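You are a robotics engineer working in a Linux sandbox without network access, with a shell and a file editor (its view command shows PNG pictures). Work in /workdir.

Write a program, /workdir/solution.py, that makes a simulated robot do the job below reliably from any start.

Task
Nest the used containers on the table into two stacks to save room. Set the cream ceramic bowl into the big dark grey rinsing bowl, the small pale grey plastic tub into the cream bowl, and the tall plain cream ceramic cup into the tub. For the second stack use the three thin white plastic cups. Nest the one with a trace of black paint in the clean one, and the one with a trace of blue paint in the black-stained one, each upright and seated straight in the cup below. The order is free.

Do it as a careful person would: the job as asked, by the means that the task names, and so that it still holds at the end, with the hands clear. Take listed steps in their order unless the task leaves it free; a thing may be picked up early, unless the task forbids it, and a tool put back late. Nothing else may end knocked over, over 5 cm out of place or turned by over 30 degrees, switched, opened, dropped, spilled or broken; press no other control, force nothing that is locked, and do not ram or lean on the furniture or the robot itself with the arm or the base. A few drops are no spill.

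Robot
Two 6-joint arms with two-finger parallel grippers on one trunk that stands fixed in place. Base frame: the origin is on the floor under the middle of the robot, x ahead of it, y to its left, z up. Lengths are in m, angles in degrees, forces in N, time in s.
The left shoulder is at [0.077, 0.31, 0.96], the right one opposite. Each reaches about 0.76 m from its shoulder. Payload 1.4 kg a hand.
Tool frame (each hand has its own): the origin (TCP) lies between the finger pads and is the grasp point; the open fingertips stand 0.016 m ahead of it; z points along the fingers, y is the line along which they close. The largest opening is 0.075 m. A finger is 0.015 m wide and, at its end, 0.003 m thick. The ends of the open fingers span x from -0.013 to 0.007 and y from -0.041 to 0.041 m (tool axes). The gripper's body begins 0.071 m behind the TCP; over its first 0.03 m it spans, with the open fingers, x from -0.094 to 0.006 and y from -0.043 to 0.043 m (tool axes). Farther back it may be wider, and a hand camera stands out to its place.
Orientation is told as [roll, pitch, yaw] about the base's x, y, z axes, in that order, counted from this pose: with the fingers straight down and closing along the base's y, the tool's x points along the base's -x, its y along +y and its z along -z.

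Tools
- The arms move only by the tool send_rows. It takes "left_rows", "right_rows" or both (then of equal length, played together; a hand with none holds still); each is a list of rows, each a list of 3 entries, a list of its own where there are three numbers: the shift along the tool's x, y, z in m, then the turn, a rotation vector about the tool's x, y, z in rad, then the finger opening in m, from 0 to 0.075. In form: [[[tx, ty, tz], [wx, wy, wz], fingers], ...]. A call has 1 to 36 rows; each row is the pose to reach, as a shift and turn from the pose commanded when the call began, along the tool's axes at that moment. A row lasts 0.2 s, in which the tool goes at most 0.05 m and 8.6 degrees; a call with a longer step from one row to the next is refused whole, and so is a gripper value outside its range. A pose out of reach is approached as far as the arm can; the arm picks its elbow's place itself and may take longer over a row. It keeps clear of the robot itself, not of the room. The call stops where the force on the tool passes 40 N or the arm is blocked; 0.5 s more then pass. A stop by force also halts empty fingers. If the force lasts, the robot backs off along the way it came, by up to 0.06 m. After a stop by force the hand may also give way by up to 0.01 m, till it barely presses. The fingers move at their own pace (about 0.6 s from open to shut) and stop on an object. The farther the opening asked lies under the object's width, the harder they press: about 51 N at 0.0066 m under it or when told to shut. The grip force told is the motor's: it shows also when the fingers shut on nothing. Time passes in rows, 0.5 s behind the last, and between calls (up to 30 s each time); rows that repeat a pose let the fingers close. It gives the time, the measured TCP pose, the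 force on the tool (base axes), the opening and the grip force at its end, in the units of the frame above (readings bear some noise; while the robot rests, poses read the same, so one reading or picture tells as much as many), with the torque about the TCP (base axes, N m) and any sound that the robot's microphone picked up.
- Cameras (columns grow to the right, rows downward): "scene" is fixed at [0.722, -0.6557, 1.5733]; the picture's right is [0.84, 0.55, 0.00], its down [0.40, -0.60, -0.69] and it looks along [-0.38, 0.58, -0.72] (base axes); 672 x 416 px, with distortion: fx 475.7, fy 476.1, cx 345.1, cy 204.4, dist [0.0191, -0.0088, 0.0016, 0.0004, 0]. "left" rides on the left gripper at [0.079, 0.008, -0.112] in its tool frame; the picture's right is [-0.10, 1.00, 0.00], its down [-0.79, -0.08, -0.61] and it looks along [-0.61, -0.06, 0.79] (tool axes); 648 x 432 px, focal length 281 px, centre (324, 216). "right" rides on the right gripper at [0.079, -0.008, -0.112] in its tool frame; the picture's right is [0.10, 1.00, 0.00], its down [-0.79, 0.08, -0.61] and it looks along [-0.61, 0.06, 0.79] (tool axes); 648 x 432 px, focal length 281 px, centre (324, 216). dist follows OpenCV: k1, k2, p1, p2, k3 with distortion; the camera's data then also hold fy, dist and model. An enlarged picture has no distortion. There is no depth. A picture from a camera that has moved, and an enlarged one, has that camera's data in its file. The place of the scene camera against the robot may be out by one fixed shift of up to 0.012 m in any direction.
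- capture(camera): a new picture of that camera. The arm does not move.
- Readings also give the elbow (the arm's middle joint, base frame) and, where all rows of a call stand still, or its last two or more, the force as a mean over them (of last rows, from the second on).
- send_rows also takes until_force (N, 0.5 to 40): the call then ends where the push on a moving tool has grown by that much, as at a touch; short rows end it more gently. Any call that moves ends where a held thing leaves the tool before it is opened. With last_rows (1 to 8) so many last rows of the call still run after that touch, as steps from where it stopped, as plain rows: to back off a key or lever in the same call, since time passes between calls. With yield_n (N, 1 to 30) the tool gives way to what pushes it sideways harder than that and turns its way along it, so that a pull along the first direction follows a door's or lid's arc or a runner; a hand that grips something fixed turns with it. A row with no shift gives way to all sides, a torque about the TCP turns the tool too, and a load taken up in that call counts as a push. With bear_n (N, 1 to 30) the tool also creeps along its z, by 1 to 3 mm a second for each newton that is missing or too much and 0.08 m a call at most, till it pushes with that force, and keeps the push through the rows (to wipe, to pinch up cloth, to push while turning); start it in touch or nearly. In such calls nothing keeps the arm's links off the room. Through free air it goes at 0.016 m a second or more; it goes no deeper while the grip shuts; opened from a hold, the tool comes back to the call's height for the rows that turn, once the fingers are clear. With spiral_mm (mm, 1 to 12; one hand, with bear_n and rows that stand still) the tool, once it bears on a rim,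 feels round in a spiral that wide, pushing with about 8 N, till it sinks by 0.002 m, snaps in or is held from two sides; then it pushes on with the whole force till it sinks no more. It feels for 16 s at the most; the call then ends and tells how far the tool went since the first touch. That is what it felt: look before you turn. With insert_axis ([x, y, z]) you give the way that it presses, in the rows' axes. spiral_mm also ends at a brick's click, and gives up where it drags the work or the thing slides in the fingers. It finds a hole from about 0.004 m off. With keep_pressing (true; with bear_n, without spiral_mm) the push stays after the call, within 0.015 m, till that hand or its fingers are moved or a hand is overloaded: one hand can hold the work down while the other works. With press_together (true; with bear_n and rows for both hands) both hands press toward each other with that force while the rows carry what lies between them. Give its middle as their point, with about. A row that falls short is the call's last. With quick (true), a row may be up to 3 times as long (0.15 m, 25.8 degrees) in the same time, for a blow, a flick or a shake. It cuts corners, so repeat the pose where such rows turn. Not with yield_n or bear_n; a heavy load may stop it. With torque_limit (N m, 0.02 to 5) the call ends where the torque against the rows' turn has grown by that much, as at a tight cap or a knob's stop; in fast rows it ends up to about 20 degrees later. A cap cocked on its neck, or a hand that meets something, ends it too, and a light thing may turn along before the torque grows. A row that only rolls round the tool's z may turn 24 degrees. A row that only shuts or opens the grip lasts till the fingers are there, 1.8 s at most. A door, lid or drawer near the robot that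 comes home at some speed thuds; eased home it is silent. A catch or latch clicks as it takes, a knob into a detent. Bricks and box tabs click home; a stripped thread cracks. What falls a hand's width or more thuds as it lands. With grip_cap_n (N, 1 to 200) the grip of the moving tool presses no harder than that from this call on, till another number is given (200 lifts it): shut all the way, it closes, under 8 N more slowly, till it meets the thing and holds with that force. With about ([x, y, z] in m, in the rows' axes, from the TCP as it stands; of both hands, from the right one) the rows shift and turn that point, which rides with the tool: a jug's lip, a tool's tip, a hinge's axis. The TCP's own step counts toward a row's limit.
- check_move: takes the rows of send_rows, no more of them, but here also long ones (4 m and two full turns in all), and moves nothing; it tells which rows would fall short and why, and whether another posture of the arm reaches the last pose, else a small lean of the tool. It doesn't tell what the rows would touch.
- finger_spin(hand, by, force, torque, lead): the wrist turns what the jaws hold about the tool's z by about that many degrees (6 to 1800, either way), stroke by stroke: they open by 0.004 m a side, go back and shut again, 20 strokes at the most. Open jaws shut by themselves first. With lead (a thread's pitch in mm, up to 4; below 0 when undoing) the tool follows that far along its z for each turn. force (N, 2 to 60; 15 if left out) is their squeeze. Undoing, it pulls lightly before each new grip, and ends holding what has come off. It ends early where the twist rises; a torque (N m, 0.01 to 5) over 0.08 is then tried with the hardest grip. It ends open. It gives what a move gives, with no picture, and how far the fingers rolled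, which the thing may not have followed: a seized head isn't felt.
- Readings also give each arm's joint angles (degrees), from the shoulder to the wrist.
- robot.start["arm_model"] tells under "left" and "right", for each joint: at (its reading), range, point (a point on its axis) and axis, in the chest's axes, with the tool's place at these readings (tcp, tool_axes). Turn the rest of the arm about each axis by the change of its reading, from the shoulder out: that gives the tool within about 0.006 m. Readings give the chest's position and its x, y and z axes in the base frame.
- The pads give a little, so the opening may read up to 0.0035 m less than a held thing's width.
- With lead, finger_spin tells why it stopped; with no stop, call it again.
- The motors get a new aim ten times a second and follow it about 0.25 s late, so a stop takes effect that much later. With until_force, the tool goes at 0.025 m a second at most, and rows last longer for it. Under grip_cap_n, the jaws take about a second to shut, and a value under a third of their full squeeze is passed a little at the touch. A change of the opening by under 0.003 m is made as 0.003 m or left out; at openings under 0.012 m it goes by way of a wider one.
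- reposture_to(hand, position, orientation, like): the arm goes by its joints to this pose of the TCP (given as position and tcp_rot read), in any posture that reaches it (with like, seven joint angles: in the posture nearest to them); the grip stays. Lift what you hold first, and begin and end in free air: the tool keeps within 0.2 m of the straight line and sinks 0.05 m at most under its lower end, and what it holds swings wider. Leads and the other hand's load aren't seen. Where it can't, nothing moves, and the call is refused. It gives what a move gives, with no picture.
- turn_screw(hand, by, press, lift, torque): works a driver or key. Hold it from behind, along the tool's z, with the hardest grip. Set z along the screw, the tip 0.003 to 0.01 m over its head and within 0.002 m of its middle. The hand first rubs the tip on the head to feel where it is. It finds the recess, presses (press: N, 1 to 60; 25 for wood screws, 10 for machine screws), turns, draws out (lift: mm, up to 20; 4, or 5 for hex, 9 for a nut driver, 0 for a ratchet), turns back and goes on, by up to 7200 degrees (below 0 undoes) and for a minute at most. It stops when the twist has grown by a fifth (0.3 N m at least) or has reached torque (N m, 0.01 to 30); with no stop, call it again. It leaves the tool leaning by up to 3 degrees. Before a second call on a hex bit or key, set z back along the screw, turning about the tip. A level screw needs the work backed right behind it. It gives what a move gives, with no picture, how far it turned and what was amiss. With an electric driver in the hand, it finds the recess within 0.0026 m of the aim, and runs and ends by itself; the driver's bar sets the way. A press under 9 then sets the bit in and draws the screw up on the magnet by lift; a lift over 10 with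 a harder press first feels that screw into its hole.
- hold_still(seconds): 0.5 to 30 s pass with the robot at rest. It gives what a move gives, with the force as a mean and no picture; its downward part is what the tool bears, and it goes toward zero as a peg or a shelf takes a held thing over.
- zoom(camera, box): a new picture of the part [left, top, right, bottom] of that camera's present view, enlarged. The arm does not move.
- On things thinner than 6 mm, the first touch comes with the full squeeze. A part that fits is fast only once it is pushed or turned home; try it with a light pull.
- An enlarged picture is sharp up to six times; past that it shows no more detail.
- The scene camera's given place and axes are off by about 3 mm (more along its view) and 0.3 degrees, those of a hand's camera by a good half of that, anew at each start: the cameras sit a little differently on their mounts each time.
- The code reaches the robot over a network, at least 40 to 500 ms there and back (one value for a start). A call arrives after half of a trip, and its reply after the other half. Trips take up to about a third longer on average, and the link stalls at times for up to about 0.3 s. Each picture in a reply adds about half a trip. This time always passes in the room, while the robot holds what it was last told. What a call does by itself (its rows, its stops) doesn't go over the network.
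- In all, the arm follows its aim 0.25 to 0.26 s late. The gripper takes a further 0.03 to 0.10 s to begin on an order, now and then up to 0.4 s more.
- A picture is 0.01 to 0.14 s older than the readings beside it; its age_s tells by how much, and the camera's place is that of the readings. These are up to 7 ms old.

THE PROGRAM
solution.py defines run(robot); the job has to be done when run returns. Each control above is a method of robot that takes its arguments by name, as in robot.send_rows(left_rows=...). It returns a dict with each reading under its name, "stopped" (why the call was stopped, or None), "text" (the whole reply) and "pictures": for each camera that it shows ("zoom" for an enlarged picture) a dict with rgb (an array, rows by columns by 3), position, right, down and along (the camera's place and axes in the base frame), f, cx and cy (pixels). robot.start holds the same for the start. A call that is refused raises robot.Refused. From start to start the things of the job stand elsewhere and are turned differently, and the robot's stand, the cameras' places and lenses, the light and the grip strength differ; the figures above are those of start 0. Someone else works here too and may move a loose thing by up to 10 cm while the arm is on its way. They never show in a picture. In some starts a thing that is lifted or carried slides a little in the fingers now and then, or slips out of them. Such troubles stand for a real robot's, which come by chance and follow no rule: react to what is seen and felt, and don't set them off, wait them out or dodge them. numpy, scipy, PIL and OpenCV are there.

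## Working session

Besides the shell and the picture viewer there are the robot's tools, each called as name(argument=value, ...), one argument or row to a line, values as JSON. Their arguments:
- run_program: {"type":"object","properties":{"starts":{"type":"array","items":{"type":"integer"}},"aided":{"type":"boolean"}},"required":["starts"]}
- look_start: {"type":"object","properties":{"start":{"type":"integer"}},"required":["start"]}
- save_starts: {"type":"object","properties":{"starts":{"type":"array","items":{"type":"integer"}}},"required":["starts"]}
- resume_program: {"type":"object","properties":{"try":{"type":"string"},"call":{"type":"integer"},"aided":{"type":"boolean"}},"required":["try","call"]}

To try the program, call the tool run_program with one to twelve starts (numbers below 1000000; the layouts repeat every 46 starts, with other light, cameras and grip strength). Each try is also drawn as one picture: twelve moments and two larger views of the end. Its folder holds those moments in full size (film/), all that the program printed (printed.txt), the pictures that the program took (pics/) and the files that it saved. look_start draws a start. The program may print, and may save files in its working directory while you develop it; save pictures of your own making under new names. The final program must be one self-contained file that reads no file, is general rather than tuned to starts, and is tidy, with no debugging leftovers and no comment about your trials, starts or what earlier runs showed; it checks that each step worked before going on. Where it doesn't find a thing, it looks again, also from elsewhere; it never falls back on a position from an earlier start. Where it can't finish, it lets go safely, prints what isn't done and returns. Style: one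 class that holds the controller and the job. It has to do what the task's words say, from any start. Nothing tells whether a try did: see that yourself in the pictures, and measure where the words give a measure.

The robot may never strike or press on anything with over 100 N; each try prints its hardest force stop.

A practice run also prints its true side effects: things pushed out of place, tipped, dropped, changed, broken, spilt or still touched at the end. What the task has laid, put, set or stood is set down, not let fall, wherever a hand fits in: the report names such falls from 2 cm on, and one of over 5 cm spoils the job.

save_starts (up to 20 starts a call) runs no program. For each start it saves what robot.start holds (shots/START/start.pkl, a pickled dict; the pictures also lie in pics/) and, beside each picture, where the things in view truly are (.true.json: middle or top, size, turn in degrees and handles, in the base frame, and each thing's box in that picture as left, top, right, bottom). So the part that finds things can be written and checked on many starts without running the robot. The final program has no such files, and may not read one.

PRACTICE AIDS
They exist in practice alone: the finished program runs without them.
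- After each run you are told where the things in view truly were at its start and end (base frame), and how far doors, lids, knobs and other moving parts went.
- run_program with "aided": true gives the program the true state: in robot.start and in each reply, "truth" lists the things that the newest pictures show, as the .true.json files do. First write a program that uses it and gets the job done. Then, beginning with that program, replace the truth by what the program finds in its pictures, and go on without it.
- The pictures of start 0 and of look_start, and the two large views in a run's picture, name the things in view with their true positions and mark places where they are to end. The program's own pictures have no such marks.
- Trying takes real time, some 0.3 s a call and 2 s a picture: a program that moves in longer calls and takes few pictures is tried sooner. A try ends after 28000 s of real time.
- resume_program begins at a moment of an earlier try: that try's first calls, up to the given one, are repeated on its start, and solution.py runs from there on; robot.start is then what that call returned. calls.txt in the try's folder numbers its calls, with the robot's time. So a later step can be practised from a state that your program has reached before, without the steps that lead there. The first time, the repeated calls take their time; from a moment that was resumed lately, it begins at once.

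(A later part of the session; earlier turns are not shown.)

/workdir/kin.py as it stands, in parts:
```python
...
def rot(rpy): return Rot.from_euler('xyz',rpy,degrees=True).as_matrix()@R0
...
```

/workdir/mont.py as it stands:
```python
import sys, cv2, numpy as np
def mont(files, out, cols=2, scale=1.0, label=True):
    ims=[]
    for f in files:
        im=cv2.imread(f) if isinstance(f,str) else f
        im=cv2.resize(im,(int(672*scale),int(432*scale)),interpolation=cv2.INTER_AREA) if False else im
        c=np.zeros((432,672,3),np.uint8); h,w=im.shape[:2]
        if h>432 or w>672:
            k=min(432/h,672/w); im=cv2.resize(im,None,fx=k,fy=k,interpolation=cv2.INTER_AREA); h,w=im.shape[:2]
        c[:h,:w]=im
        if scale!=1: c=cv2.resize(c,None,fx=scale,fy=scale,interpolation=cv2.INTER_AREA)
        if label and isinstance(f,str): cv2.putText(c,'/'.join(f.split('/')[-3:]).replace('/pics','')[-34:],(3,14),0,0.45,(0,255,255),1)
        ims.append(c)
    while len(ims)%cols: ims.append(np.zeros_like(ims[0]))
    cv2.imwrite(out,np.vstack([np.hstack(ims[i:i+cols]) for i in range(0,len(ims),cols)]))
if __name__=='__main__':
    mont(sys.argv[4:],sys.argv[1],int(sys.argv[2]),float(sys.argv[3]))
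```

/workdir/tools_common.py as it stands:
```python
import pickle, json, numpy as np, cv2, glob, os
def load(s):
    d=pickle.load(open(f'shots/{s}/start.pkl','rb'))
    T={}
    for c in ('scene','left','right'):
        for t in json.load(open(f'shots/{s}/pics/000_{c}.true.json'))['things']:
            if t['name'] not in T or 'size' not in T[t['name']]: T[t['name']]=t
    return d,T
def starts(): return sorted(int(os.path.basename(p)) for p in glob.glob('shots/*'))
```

```bash
cd /workdir; ls runs/004_start9/pics/*.png; python3 mont.py /tmp/a.png 2 1 $(ls runs/004_start9/pics/*zoom.png); python3 mont.py /tmp/b.png 3 0.7 $(ls runs/004_start9/pics/*right.png)
```

```text
runs/004_start9/pics/000_left.png
runs/004_start9/pics/000_right.png
runs/004_start9/pics/000_scene.png
runs/004_start9/pics/004_zoom.png
runs/004_start9/pics/005_zoom.png
runs/004_start9/pics/007_right.png
runs/004_start9/pics/009_right.png
runs/004_start9/pics/011_right.png
runs/004_start9/pics/014_right.png
runs/004_start9/pics/016_right.png
runs/004_start9/pics/017_zoom.png
runs/004_start9/pics/022_zoom.png
runs/004_start9/pics/023_zoom.png
runs/004_start9/pics/030_zoom.png
runs/004_start9/pics/031_zoom.png
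```

View /tmp/a.png

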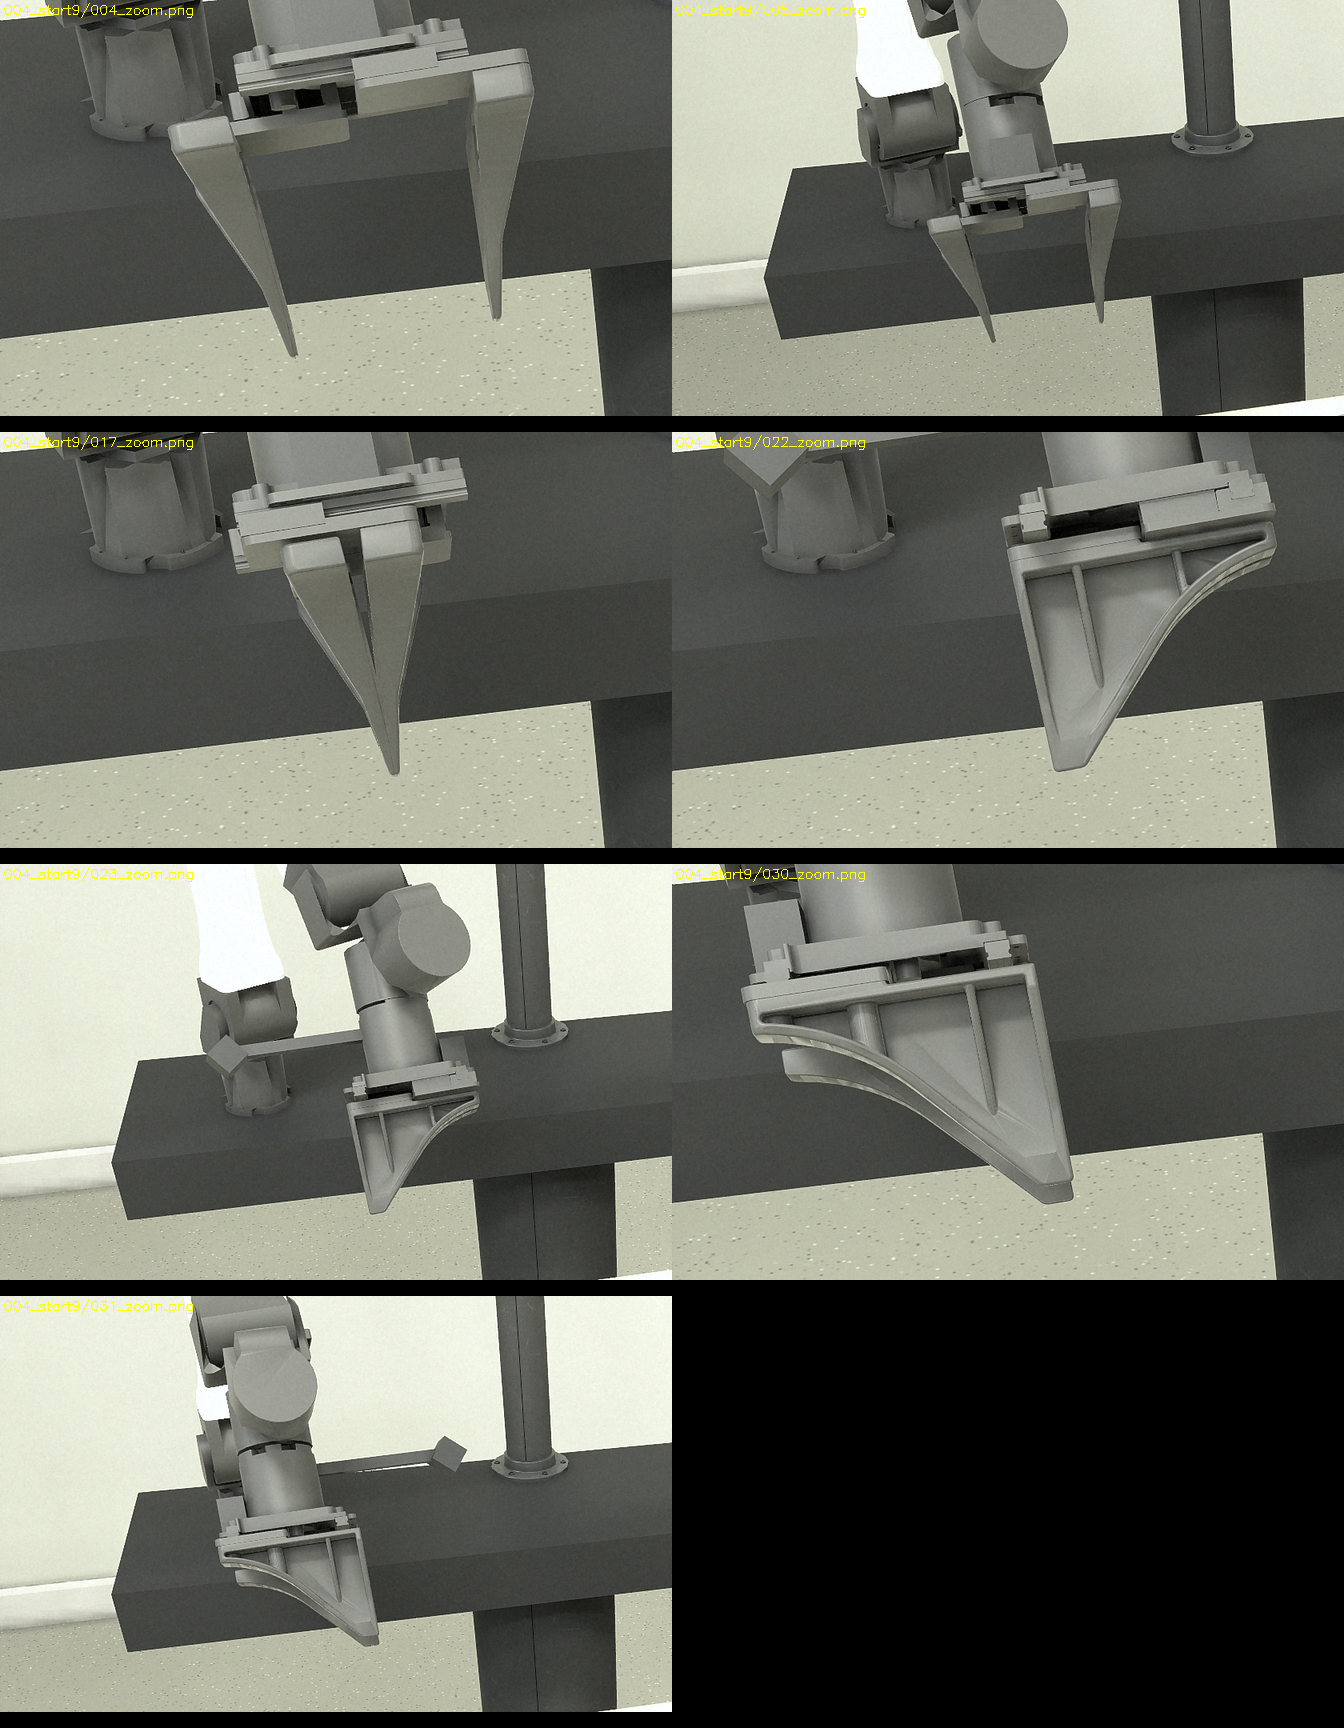

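View /tmp/b.png

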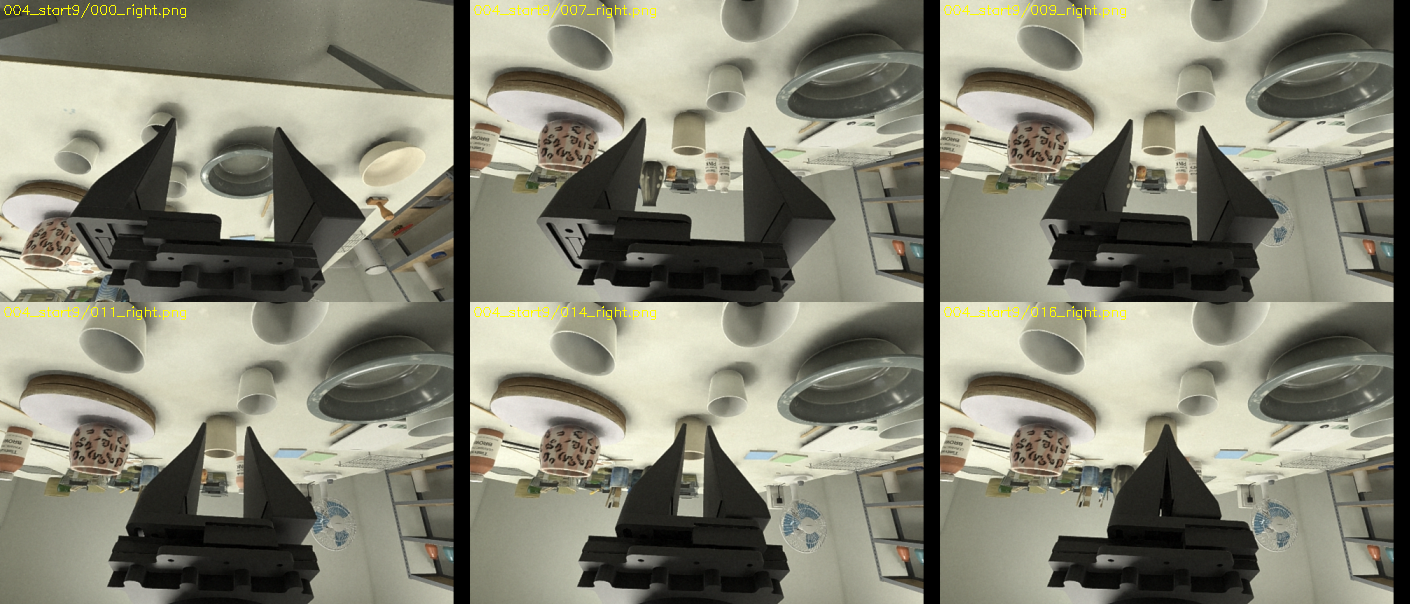

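```bash
cd /workdir; cat > /tmp/ik.py <<'E'
import sys; sys.path.insert(0,'/workdir')
from kin import *
from tools_common import *
def ik(h,p,R):
    y0=0.3 if h=='left' else -0.3
    x,z=R[...,:,0],R[...,:,2]
    W=p-0.1664*z-0.0436*x-np.array([0.06,y0,0.96])
    az=np.arctan2(W[...,1],W[...,0]); c,s=np.cos(az),np.sin(az)
    zr=z[...,0]*c+z[...,1]*s; zn=-z[...,0]*s+z[...,1]*c
    phi=np.arctan2(zr,z[...,2])%(2*np.pi)
    r=np.hypot(W[...,0],W[...,1])-0.02-0.074*np.sin(phi); v=W[...,2]-0.074*np.cos(phi)
    d=np.hypot(r,v); a,b=0.264,0.2522
    bend=np.arccos(np.clip((d*d-a*a-b*b)/(2*a*b),-1,1))
    q2=np.arctan2(r,v)-np.arctan2(b*np.sin(bend),a+b*np.cos(bend)); q3=bend+np.radians(13.76)
    q4=phi-q2-q3; q5=np.pi/2+np.arcsin(zn)*(1 if h=='left' else -1)
    ax=np.stack([np.cos(phi)*c,np.cos(phi)*s,-np.sin(phi)],-1)
    q6=np.arctan2(np.sum(np.cross(ax,x)*z,-1),np.sum(ax*x,-1))
    sg=-1 if h=='left' else 1
    return np.degrees(np.stack([az*sg,q2,q3,q4,q5,q6*sg],-1)),d
if __name__=='__main__':
    for s in (0,3,10,19):
        d,T=load(s)
        for h in ('left','right'):
            print(h,np.round(ik(h,np.array(d[h+'_position']),rot(d[h+'_tcp_rot']))[0],1),d[h+'_joint angles'])
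    for z in (0.80,0.85,0.9,0.95,1.0):
        row=[]
        for th in (0,10,20,30,40,50,60,70):
            xs=np.arange(0.1,0.9,0.002); P=np.stack([0.06+xs,xs*0-0.3,xs*0+z],-1); R=np.broadcast_to(rot([0,-th,0]),(len(xs),3,3))
            q,dd=ik('right',P,R); ok=(dd<0.505)&(q[:,3]<84)&(q[:,2]<165)
            row.append('%d: %.3f-%.3f'%(th,xs[ok].min(),xs[ok].max()))
        print(z,row)
    for s in starts():
        d,T=load(s)
        print(s,{n:np.round([np.hypot(T[n]['centre'][0]-0.06,T[n]['centre'][1]-y) for y in (0.3,-0.3)],2).tolist() for n in ('grey rinsing bowl','blank bowl','shard tub','blank cup')})
E
python3 /tmp/ik.py
```

```text
left [-31.6   4.7  87.6  86.6  90.6 -31.7] [-31.6, 4.7, 0.0, 87.6, 86.6, 90.6, -31.7]
right [41.  10.6 87.2 82.1 90.2 40.8] [41.0, 10.6, 0.0, 87.1, 82.2, 90.2, 40.8]
left [-32.2   4.6  94.8  80.3  90.6 -32.1] [-32.2, 4.7, 0.0, 94.7, 80.2, 90.6, -32.1]
right [30.7 15.4 81.2 83.9 90.3 30.7] [30.7, 15.5, 0.0, 81.2, 83.8, 90.3, 30.7]
left [-35.    5.   95.2  79.5  90.6 -35.5] [-34.9, 5.0, 0.0, 95.1, 79.5, 90.6, -35.4]
right [28.1 10.8 86.  82.  90.3 28.1] [28.0, 10.9, 0.0, 86.0, 81.9, 90.3, 28.0]
left [-23.8   5.9  93.9  80.5  90.7 -23.8] [-23.7, 5.9, 0.0, 93.8, 80.5, 90.7, -23.8]
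right [12.7  8.7 89.4 81.9 89.7 12.7] [12.7, 8.8, 0.0, 89.4, 81.8, 89.7, 12.7]
0.8 ['0: 0.100-0.474', '10: 0.118-0.516', '20: 0.162-0.558', '30: 0.212-0.602', '40: 0.260-0.642', '50: 0.302-0.680', '60: 0.336-0.710', '70: 0.356-0.734']
0.85 ['0: 0.100-0.464', '10: 0.100-0.504', '20: 0.100-0.548', '30: 0.150-0.592', '40: 0.220-0.634', '50: 0.280-0.674', '60: 0.326-0.708', '70: 0.360-0.734']
0.9 ['0: 0.100-0.446', '10: 0.100-0.488', '20: 0.100-0.532', '30: 0.100-0.576', '40: 0.100-0.622', '50: 0.100-0.664', '60: 0.290-0.700', '70: 0.344-0.732']
0.95 ['0: 0.100-0.402', '10: 0.100-0.466', '20: 0.100-0.510', '30: 0.100-0.556', '40: 0.100-0.602', '50: 0.100-0.648', '60: 0.124-0.688', '70: 0.142-0.722']
1.0 ['0: 0.132-0.320', '10: 0.100-0.422', '20: 0.100-0.480', '30: 0.100-0.528', '40: 0.100-0.578', '50: 0.100-0.626', '60: 0.124-0.670', '70: 0.142-0.708']
0 {'grey rinsing bowl': [0.44, 0.46], 'blank bowl': [0.36, 0.64], 'shard tub': [0.53, 0.72], 'blank cup': [0.79, 0.68]}
1 {'grey rinsing bowl': [0.4, 0.51], 'blank bowl': [0.33, 0.66], 'shard tub': [0.47, 0.72], 'blank cup': [0.7, 0.68]}
2 {'grey rinsing bowl': [0.53, 0.42], 'blank bowl': [0.36, 0.65], 'shard tub': [0.54, 0.69], 'blank cup': [0.75, 0.67]}
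3 {'grey rinsing bowl': [0.53, 0.51], 'blank bowl': [0.38, 0.69], 'shard tub': [0.53, 0.72], 'blank cup': [0.82, 0.65]}
4 {'grey rinsing bowl': [0.45, 0.43], 'blank bowl': [0.27, 0.61], 'shard tub': [0.48, 0.69], 'blank cup': [0.82, 0.61]}
5 {'grey rinsing bowl': [0.54, 0.54], 'blank bowl': [0.36, 0.67], 'shard tub': [0.53, 0.72], 'blank cup': [0.69, 0.68]}
6 {'grey rinsing bowl': [0.52, 0.64], 'blank bowl': [0.61, 0.85], 'shard tub': [0.72, 0.84], 'blank cup': [0.81, 0.58]}
7 {'grey rinsing bowl': [0.51, 0.42], 'blank bowl': [0.34, 0.64], 'shard tub': [0.56, 0.66], 'blank cup': [0.9, 0.73]}
8 {'grey rinsing bowl': [0.53, 0.64], 'blank bowl': [0.64, 0.93], 'shard tub': [0.72, 0.84], 'blank cup': [0.73, 0.61]}
9 {'grey rinsing bowl': [0.51, 0.57], 'blank bowl': [0.43, 0.82], 'shard tub': [0.52, 0.76], 'blank cup': [0.83, 0.7]}
10 {'grey rinsing bowl': [0.54, 0.52], 'blank bowl': [0.37, 0.69], 'shard tub': [0.53, 0.72], 'blank cup': [0.73, 0.71]}
11 {'grey rinsing bowl': [0.58, 0.3], 'blank bowl': [0.38, 0.43], 'shard tub': [0.52, 0.52], 'blank cup': [0.92, 0.64]}
12 {'grey rinsing bowl': [0.49, 0.48], 'blank bowl': [0.37, 0.76], 'shard tub': [0.53, 0.72], 'blank cup': [0.72, 0.7]}
13 {'grey rinsing bowl': [0.43, 0.52], 'blank bowl': [0.31, 0.75], 'shard tub': [0.47, 0.8], 'blank cup': [0.75, 0.71]}
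14 {'grey rinsing bowl': [0.51, 0.57], 'blank bowl': [0.38, 0.75], 'shard tub': [0.57, 0.79], 'blank cup': [0.72, 0.7]}
15 {'grey rinsing bowl': [0.48, 0.5], 'blank bowl': [0.41, 0.76], 'shard tub': [0.57, 0.79], 'blank cup': [0.67, 0.66]}
16 {'grey rinsing bowl': [0.5, 0.54], 'blank bowl': [0.42, 0.76], 'shard tub': [0.53, 0.72], 'blank cup': [0.75, 0.6]}
17 {'grey rinsing bowl': [0.61, 0.52], 'blank bowl': [0.39, 0.71], 'shard tub': [0.59, 0.73], 'blank cup': [0.84, 0.67]}
18 {'grey rinsing bowl': [0.5, 0.49], 'blank bowl': [0.37, 0.65], 'shard tub': [0.53, 0.72], 'blank cup': [0.84, 0.64]}
19 {'grey rinsing bowl': [0.58, 0.46], 'blank bowl': [0.36, 0.55], 'shard tub': [0.56, 0.66], 'blank cup': [0.86, 0.7]}
```

```bash
cd /workdir; cat > /tmp/prof.py <<'E'
import sys; sys.path.insert(0,'/workdir')
from kin import *
from tools_common import *
from scipy.optimize import least_squares
from scipy.ndimage import map_coordinates, gaussian_filter
from mont import mont
d,T=load(0)
names=['blank bowl','grey rinsing bowl','shard tub','blank cup','black paint cup','mixing cup','blue paint cup']
R={'blank bowl':(0.068,0.068),'grey rinsing bowl':(0.109,0.085),'shard tub':(0.049,0.049),'blank cup':(0.041,0.041)}
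outs=[]
for i,n in enumerate(names):
    f=f'/workdir/runs/003_start0/pics/00{i+1}_zoom'; im=cv2.imread(f+'.png'); c=json.load(open(f+'.json'))
    t=T[n]; a,b=R.get(n,(0.033,0.033))
    # rectify on rim plane
    S=0.0002 if a<0.05 else (0.00035 if a<0.1 else 0.0006); u,v=np.meshgrid(np.arange(-330,330)*S,np.arange(-215,215)*S*1.25)
    yaw=np.radians(t['yaw']) if a>0.1 else 0
    P=np.stack([t['centre'][0]+u*np.cos(yaw)-v*np.sin(yaw),t['centre'][1]+u*np.sin(yaw)+v*np.cos(yaw),u*0+t['foot_top_z'][1]],-1)-c['position']
    z=P@c['along']; x=c['cx']+c['f']*(P@c['right'])/z-.5; y=c['cy']+c['f']*(P@c['down'])/z-.5
    r=cv2.remap(im,x.astype('f'),y.astype('f'),cv2.INTER_CUBIC)
    g=gaussian_filter(r.mean(2),1.0); gy,gx=np.gradient(g); m=np.hypot(gx,gy); m=m/(m+0.7)
    ph=np.linspace(0,2*np.pi,180,endpoint=False)
    def sc(p,k=0): return map_coordinates(m,[215+(p[1]+(b+p[3]+k)*np.sin(ph))/S/1.25,330+(p[0]+(a+p[2]+k)*np.cos(ph))/S],order=1).mean()
    best=max(((sc([x,y,k,k]),x,y,k) for x in np.arange(-.015,.015,.0005) for y in np.arange(-.015,.015,.0005) for k in np.arange(-.002,.002,.0005)))
    from scipy.optimize import minimize
    o=minimize(lambda p:-sc(p/1000),np.array([best[1],best[2],best[3],best[3]])*1000,method='Nelder-Mead',options={'initial_simplex':np.array([best[1],best[2],best[3],best[3]])*1000+np.vstack([np.zeros(4),np.eye(4)*.3])}).x/1000
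    ks=np.arange(-.022 if a>.1 else -.008,.008,.0001); pr=np.array([sc(o,k) for k in ks])
    pk=[(round((a+o[2]+ks[j])*1000,1),round(pr[j],2)) for j in range(1,len(ks)-1) if pr[j]>pr[j-1] and pr[j]>pr[j+1] and pr[j]>0.35]
    print(n,np.round(o*1000,1),pk)
    for q in ph[::6]: cv2.circle(r,(int(330+(o[0]+(a+o[2])*np.cos(q))/S),int(215+(o[1]+(b+o[3])*np.sin(q))/S/1.25)),1,(0,0,255),-1)
    outs.append(r)
mont(outs[:4],'/tmp/a.png',2,0.8)
E
python3 /tmp/prof.py
```

```text
blank bowl [-1.1 -0.6  1.7  1.9] [(np.float64(61.9), np.float64(0.45)), (np.float64(63.0), np.float64(0.47)), (np.float64(66.7), np.float64(0.74)), (np.float64(68.0), np.float64(0.73)), (np.float64(69.7), np.float64(0.9)), (np.float64(72.2), np.float64(0.45)), (np.float64(74.4), np.float64(0.46)), (np.float64(76.0), np.float64(0.48)), (np.float64(76.7), np.float64(0.48)), (np.float64(77.5), np.float64(0.49))]
grey rinsing bowl [ 0.6  2.  -1.   0.5] [(np.float64(91.2), np.float64(0.85)), (np.float64(93.2), np.float64(0.9)), (np.float64(95.6), np.float64(0.88)), (np.float64(108.0), np.float64(0.92)), (np.float64(113.9), np.float64(0.58))]
shard tub [-1.9  1.  -0.1 -0.3] [(np.float64(41.1), np.float64(0.42)), (np.float64(42.5), np.float64(0.41)), (np.float64(43.1), np.float64(0.4)), (np.float64(43.4), np.float64(0.4)), (np.float64(44.4), np.float64(0.41)), (np.float64(44.8), np.float64(0.41)), (np.float64(45.7), np.float64(0.42)), (np.float64(45.9), np.float64(0.42)), (np.float64(46.2), np.float64(0.42)), (np.float64(48.2), np.float64(0.78)), (np.float64(48.9), np.float64(0.9)), (np.float64(50.4), np.float64(0.64)), (np.float64(53.3), np.float64(0.41)), (np.float64(53.6), np.float64(0.41)), (np.float64(53.8), np.float64(0.41)), (np.float64(54.1), np.float64(0.41)), (np.float64(54.7), np.float64(0.41)), (np.float64(55.8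), np.float64(0.37)), (np.float64(56.0), np.float64(0.37)), (np.float64(56.3), np.float64(0.36)), (np.float64(56.6), np.float64(0.36))]
blank cup [-1.8  1.4 -1.6 -1.6] [(np.float64(32.3), np.float64(0.46)), (np.float64(36.4), np.float64(0.68)), (np.float64(39.4), np.float64(0.87)), (np.float64(40.8), np.float64(0.47)), (np.float64(42.7), np.float64(0.62)), (np.float64(43.9), np.float64(0.43)), (np.float64(44.5), np.float64(0.42)), (np.float64(45.4), np.float64(0.41)), (np.float64(46.3), np.float64(0.41)), (np.float64(46.6), np.float64(0.41))]
black paint cup [-1.9  1.5  0.3  0.1] [(np.float64(25.6), np.float64(0.47)), (np.float64(25.9), np.float64(0.48)), (np.float64(26.7), np.float64(0.47)), (np.float64(27.4), np.float64(0.47)), (np.float64(28.3), np.float64(0.46)), (np.float64(29.0), np.float64(0.46)), (np.float64(29.6), np.float64(0.48)), (np.float64(30.8), np.float64(0.47)), (np.float64(31.4), np.float64(0.49)), (np.float64(33.3), np.float64(0.93)), (np.float64(34.3), np.float64(0.76)), (np.float64(35.8), np.float64(0.47)), (np.float64(36.5), np.float64(0.47)), (np.float64(36.7), np.float64(0.47)), (np.float64(37.2), np.float64(0.46)), (np.float64(38.0), np.float64(0.46)), (np.float64(38.3), np.float64(0.45)), (np.float64(39.4), np.float64(0.47)), (np.float64(39.8), np.float64(0.48)), (np.float64(40.4), np.float64(0.48)), (np.float64(41.1), np.float64(0.5))]
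mixing cup [-1.2  1.   0.7  1. ] [(np.float64(26.2), np.float64(0.42)), (np.float64(26.8), np.float64(0.43)), (np.float64(27.9), np.float64(0.43)), (np.float64(28.5), np.float64(0.44)), (np.float64(29.5), np.float64(0.46)), (np.float64(32.8), np.float64(0.81)), (np.float64(33.7), np.float64(0.94)), (np.float64(35.7), np.float64(0.42)), (np.float64(36.5), np.float64(0.43)), (np.float64(37.0), np.float64(0.44)), (np.float64(37.8), np.float64(0.43)), (np.float64(38.3), np.float64(0.42)), (np.float64(38.8), np.float64(0.43)), (np.float64(40.0), np.float64(0.43)), (np.float64(40.3), np.float64(0.43)), (np.float64(41.5), np.float64(0.43))]
blue paint cup [-1.8  1.6 -0.   0.1] [(np.float64(25.3), np.float64(0.44)), (np.float64(25.7), np.float64(0.45)), (np.float64(26.4), np.float64(0.45)), (np.float64(27.0), np.float64(0.46)), (np.float64(27.7), np.float64(0.47)), (np.float64(28.6), np.float64(0.48)), (np.float64(29.2), np.float64(0.49)), (np.float64(30.1), np.float64(0.49)), (np.float64(30.8), np.float64(0.49)), (np.float64(33.0), np.float64(0.92)), (np.float64(34.2), np.float64(0.67)), (np.float64(35.7), np.float64(0.45)), (np.float64(36.4), np.float64(0.45)), (np.float64(36.8), np.float64(0.44)), (np.float64(38.4), np.float64(0.45)), (np.float64(40.1), np.float64(0.48)), (np.float64(40.6), np.float64(0.48))]
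```

View /tmp/a.png

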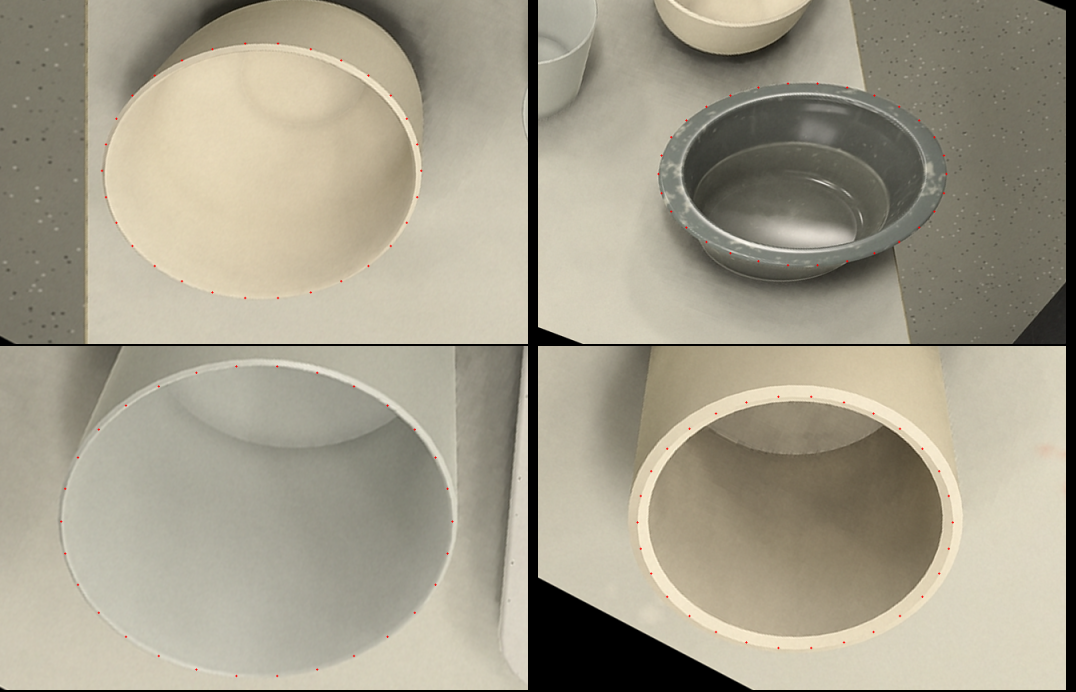

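```bash
cd /workdir; cat > /tmp/prof2.py <<'E'
import sys; sys.path.insert(0,'/workdir')
from kin import *
from tools_common import *
from mont import mont
d,T=load(0)
names=['blank bowl','grey rinsing bowl','shard tub','blank cup','black paint cup','mixing cup','blue paint cup']
off={'blank bowl':(-1.1,-.6),'grey rinsing bowl':(-.6,-2),'shard tub':(-1.9,1.),'blank cup':(-1.8,1.4),'black paint cup':(-1.9,1.5),'mixing cup':(-1.2,1),'blue paint cup':(-1.8,1.6)}
PR={'blank bowl':[(70,55),(67,43),(62,31),(54,19),(44,10),(32,4),(28,0)],'shard tub':[(50,59.5),(44,2),(42,0)],'blank cup':[(42,88),(42,14),(40,6),(35,0)],'grey rinsing bowl':[(109,63),(95,60),(72,3),(68,0)]}
for c in names[4:]: PR[c]=[(34,54.5),(27.5,1),(26.5,0)]
outs=[]
for i,n in enumerate(names):
    f=f'/workdir/runs/003_start0/pics/00{i+1}_zoom'; im=cv2.imread(f+'.png'); c=json.load(open(f+'.json'))
    t=T[n]; ph=np.linspace(0,2*np.pi,90,endpoint=False); k=0.78 if i==1 else 1; yaw=np.radians(t['yaw'])
    for r,z in PR[n]:
        u,v=r/1000*np.cos(ph),k*r/1000*np.sin(ph)
        P=np.stack([t['centre'][0]+off[n][0]/1000+u*np.cos(yaw)-v*np.sin(yaw),t['centre'][1]+off[n][1]/1000+u*np.sin(yaw)+v*np.cos(yaw),u*0+.75+z/1000],-1)-c['position']
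        zz=P@c['along']; x=c['cx']+c['f']*(P@c['right'])/zz-.5; y=c['cy']+c['f']*(P@c['down'])/zz-.5
        for a,b in zip(x,y): cv2.circle(im,(int(round(a)),int(round(b))),0,(0,0,255),-1); cv2.circle(im,(int(round(a))+1,int(round(b))),0,(0,0,255),-1)
    outs.append(im)
mont([outs[i] for i in (0,1,2,3,4,6)],'/tmp/a.png',2,1)
E
python3 /tmp/prof2.py
```

```text
(no output)
```

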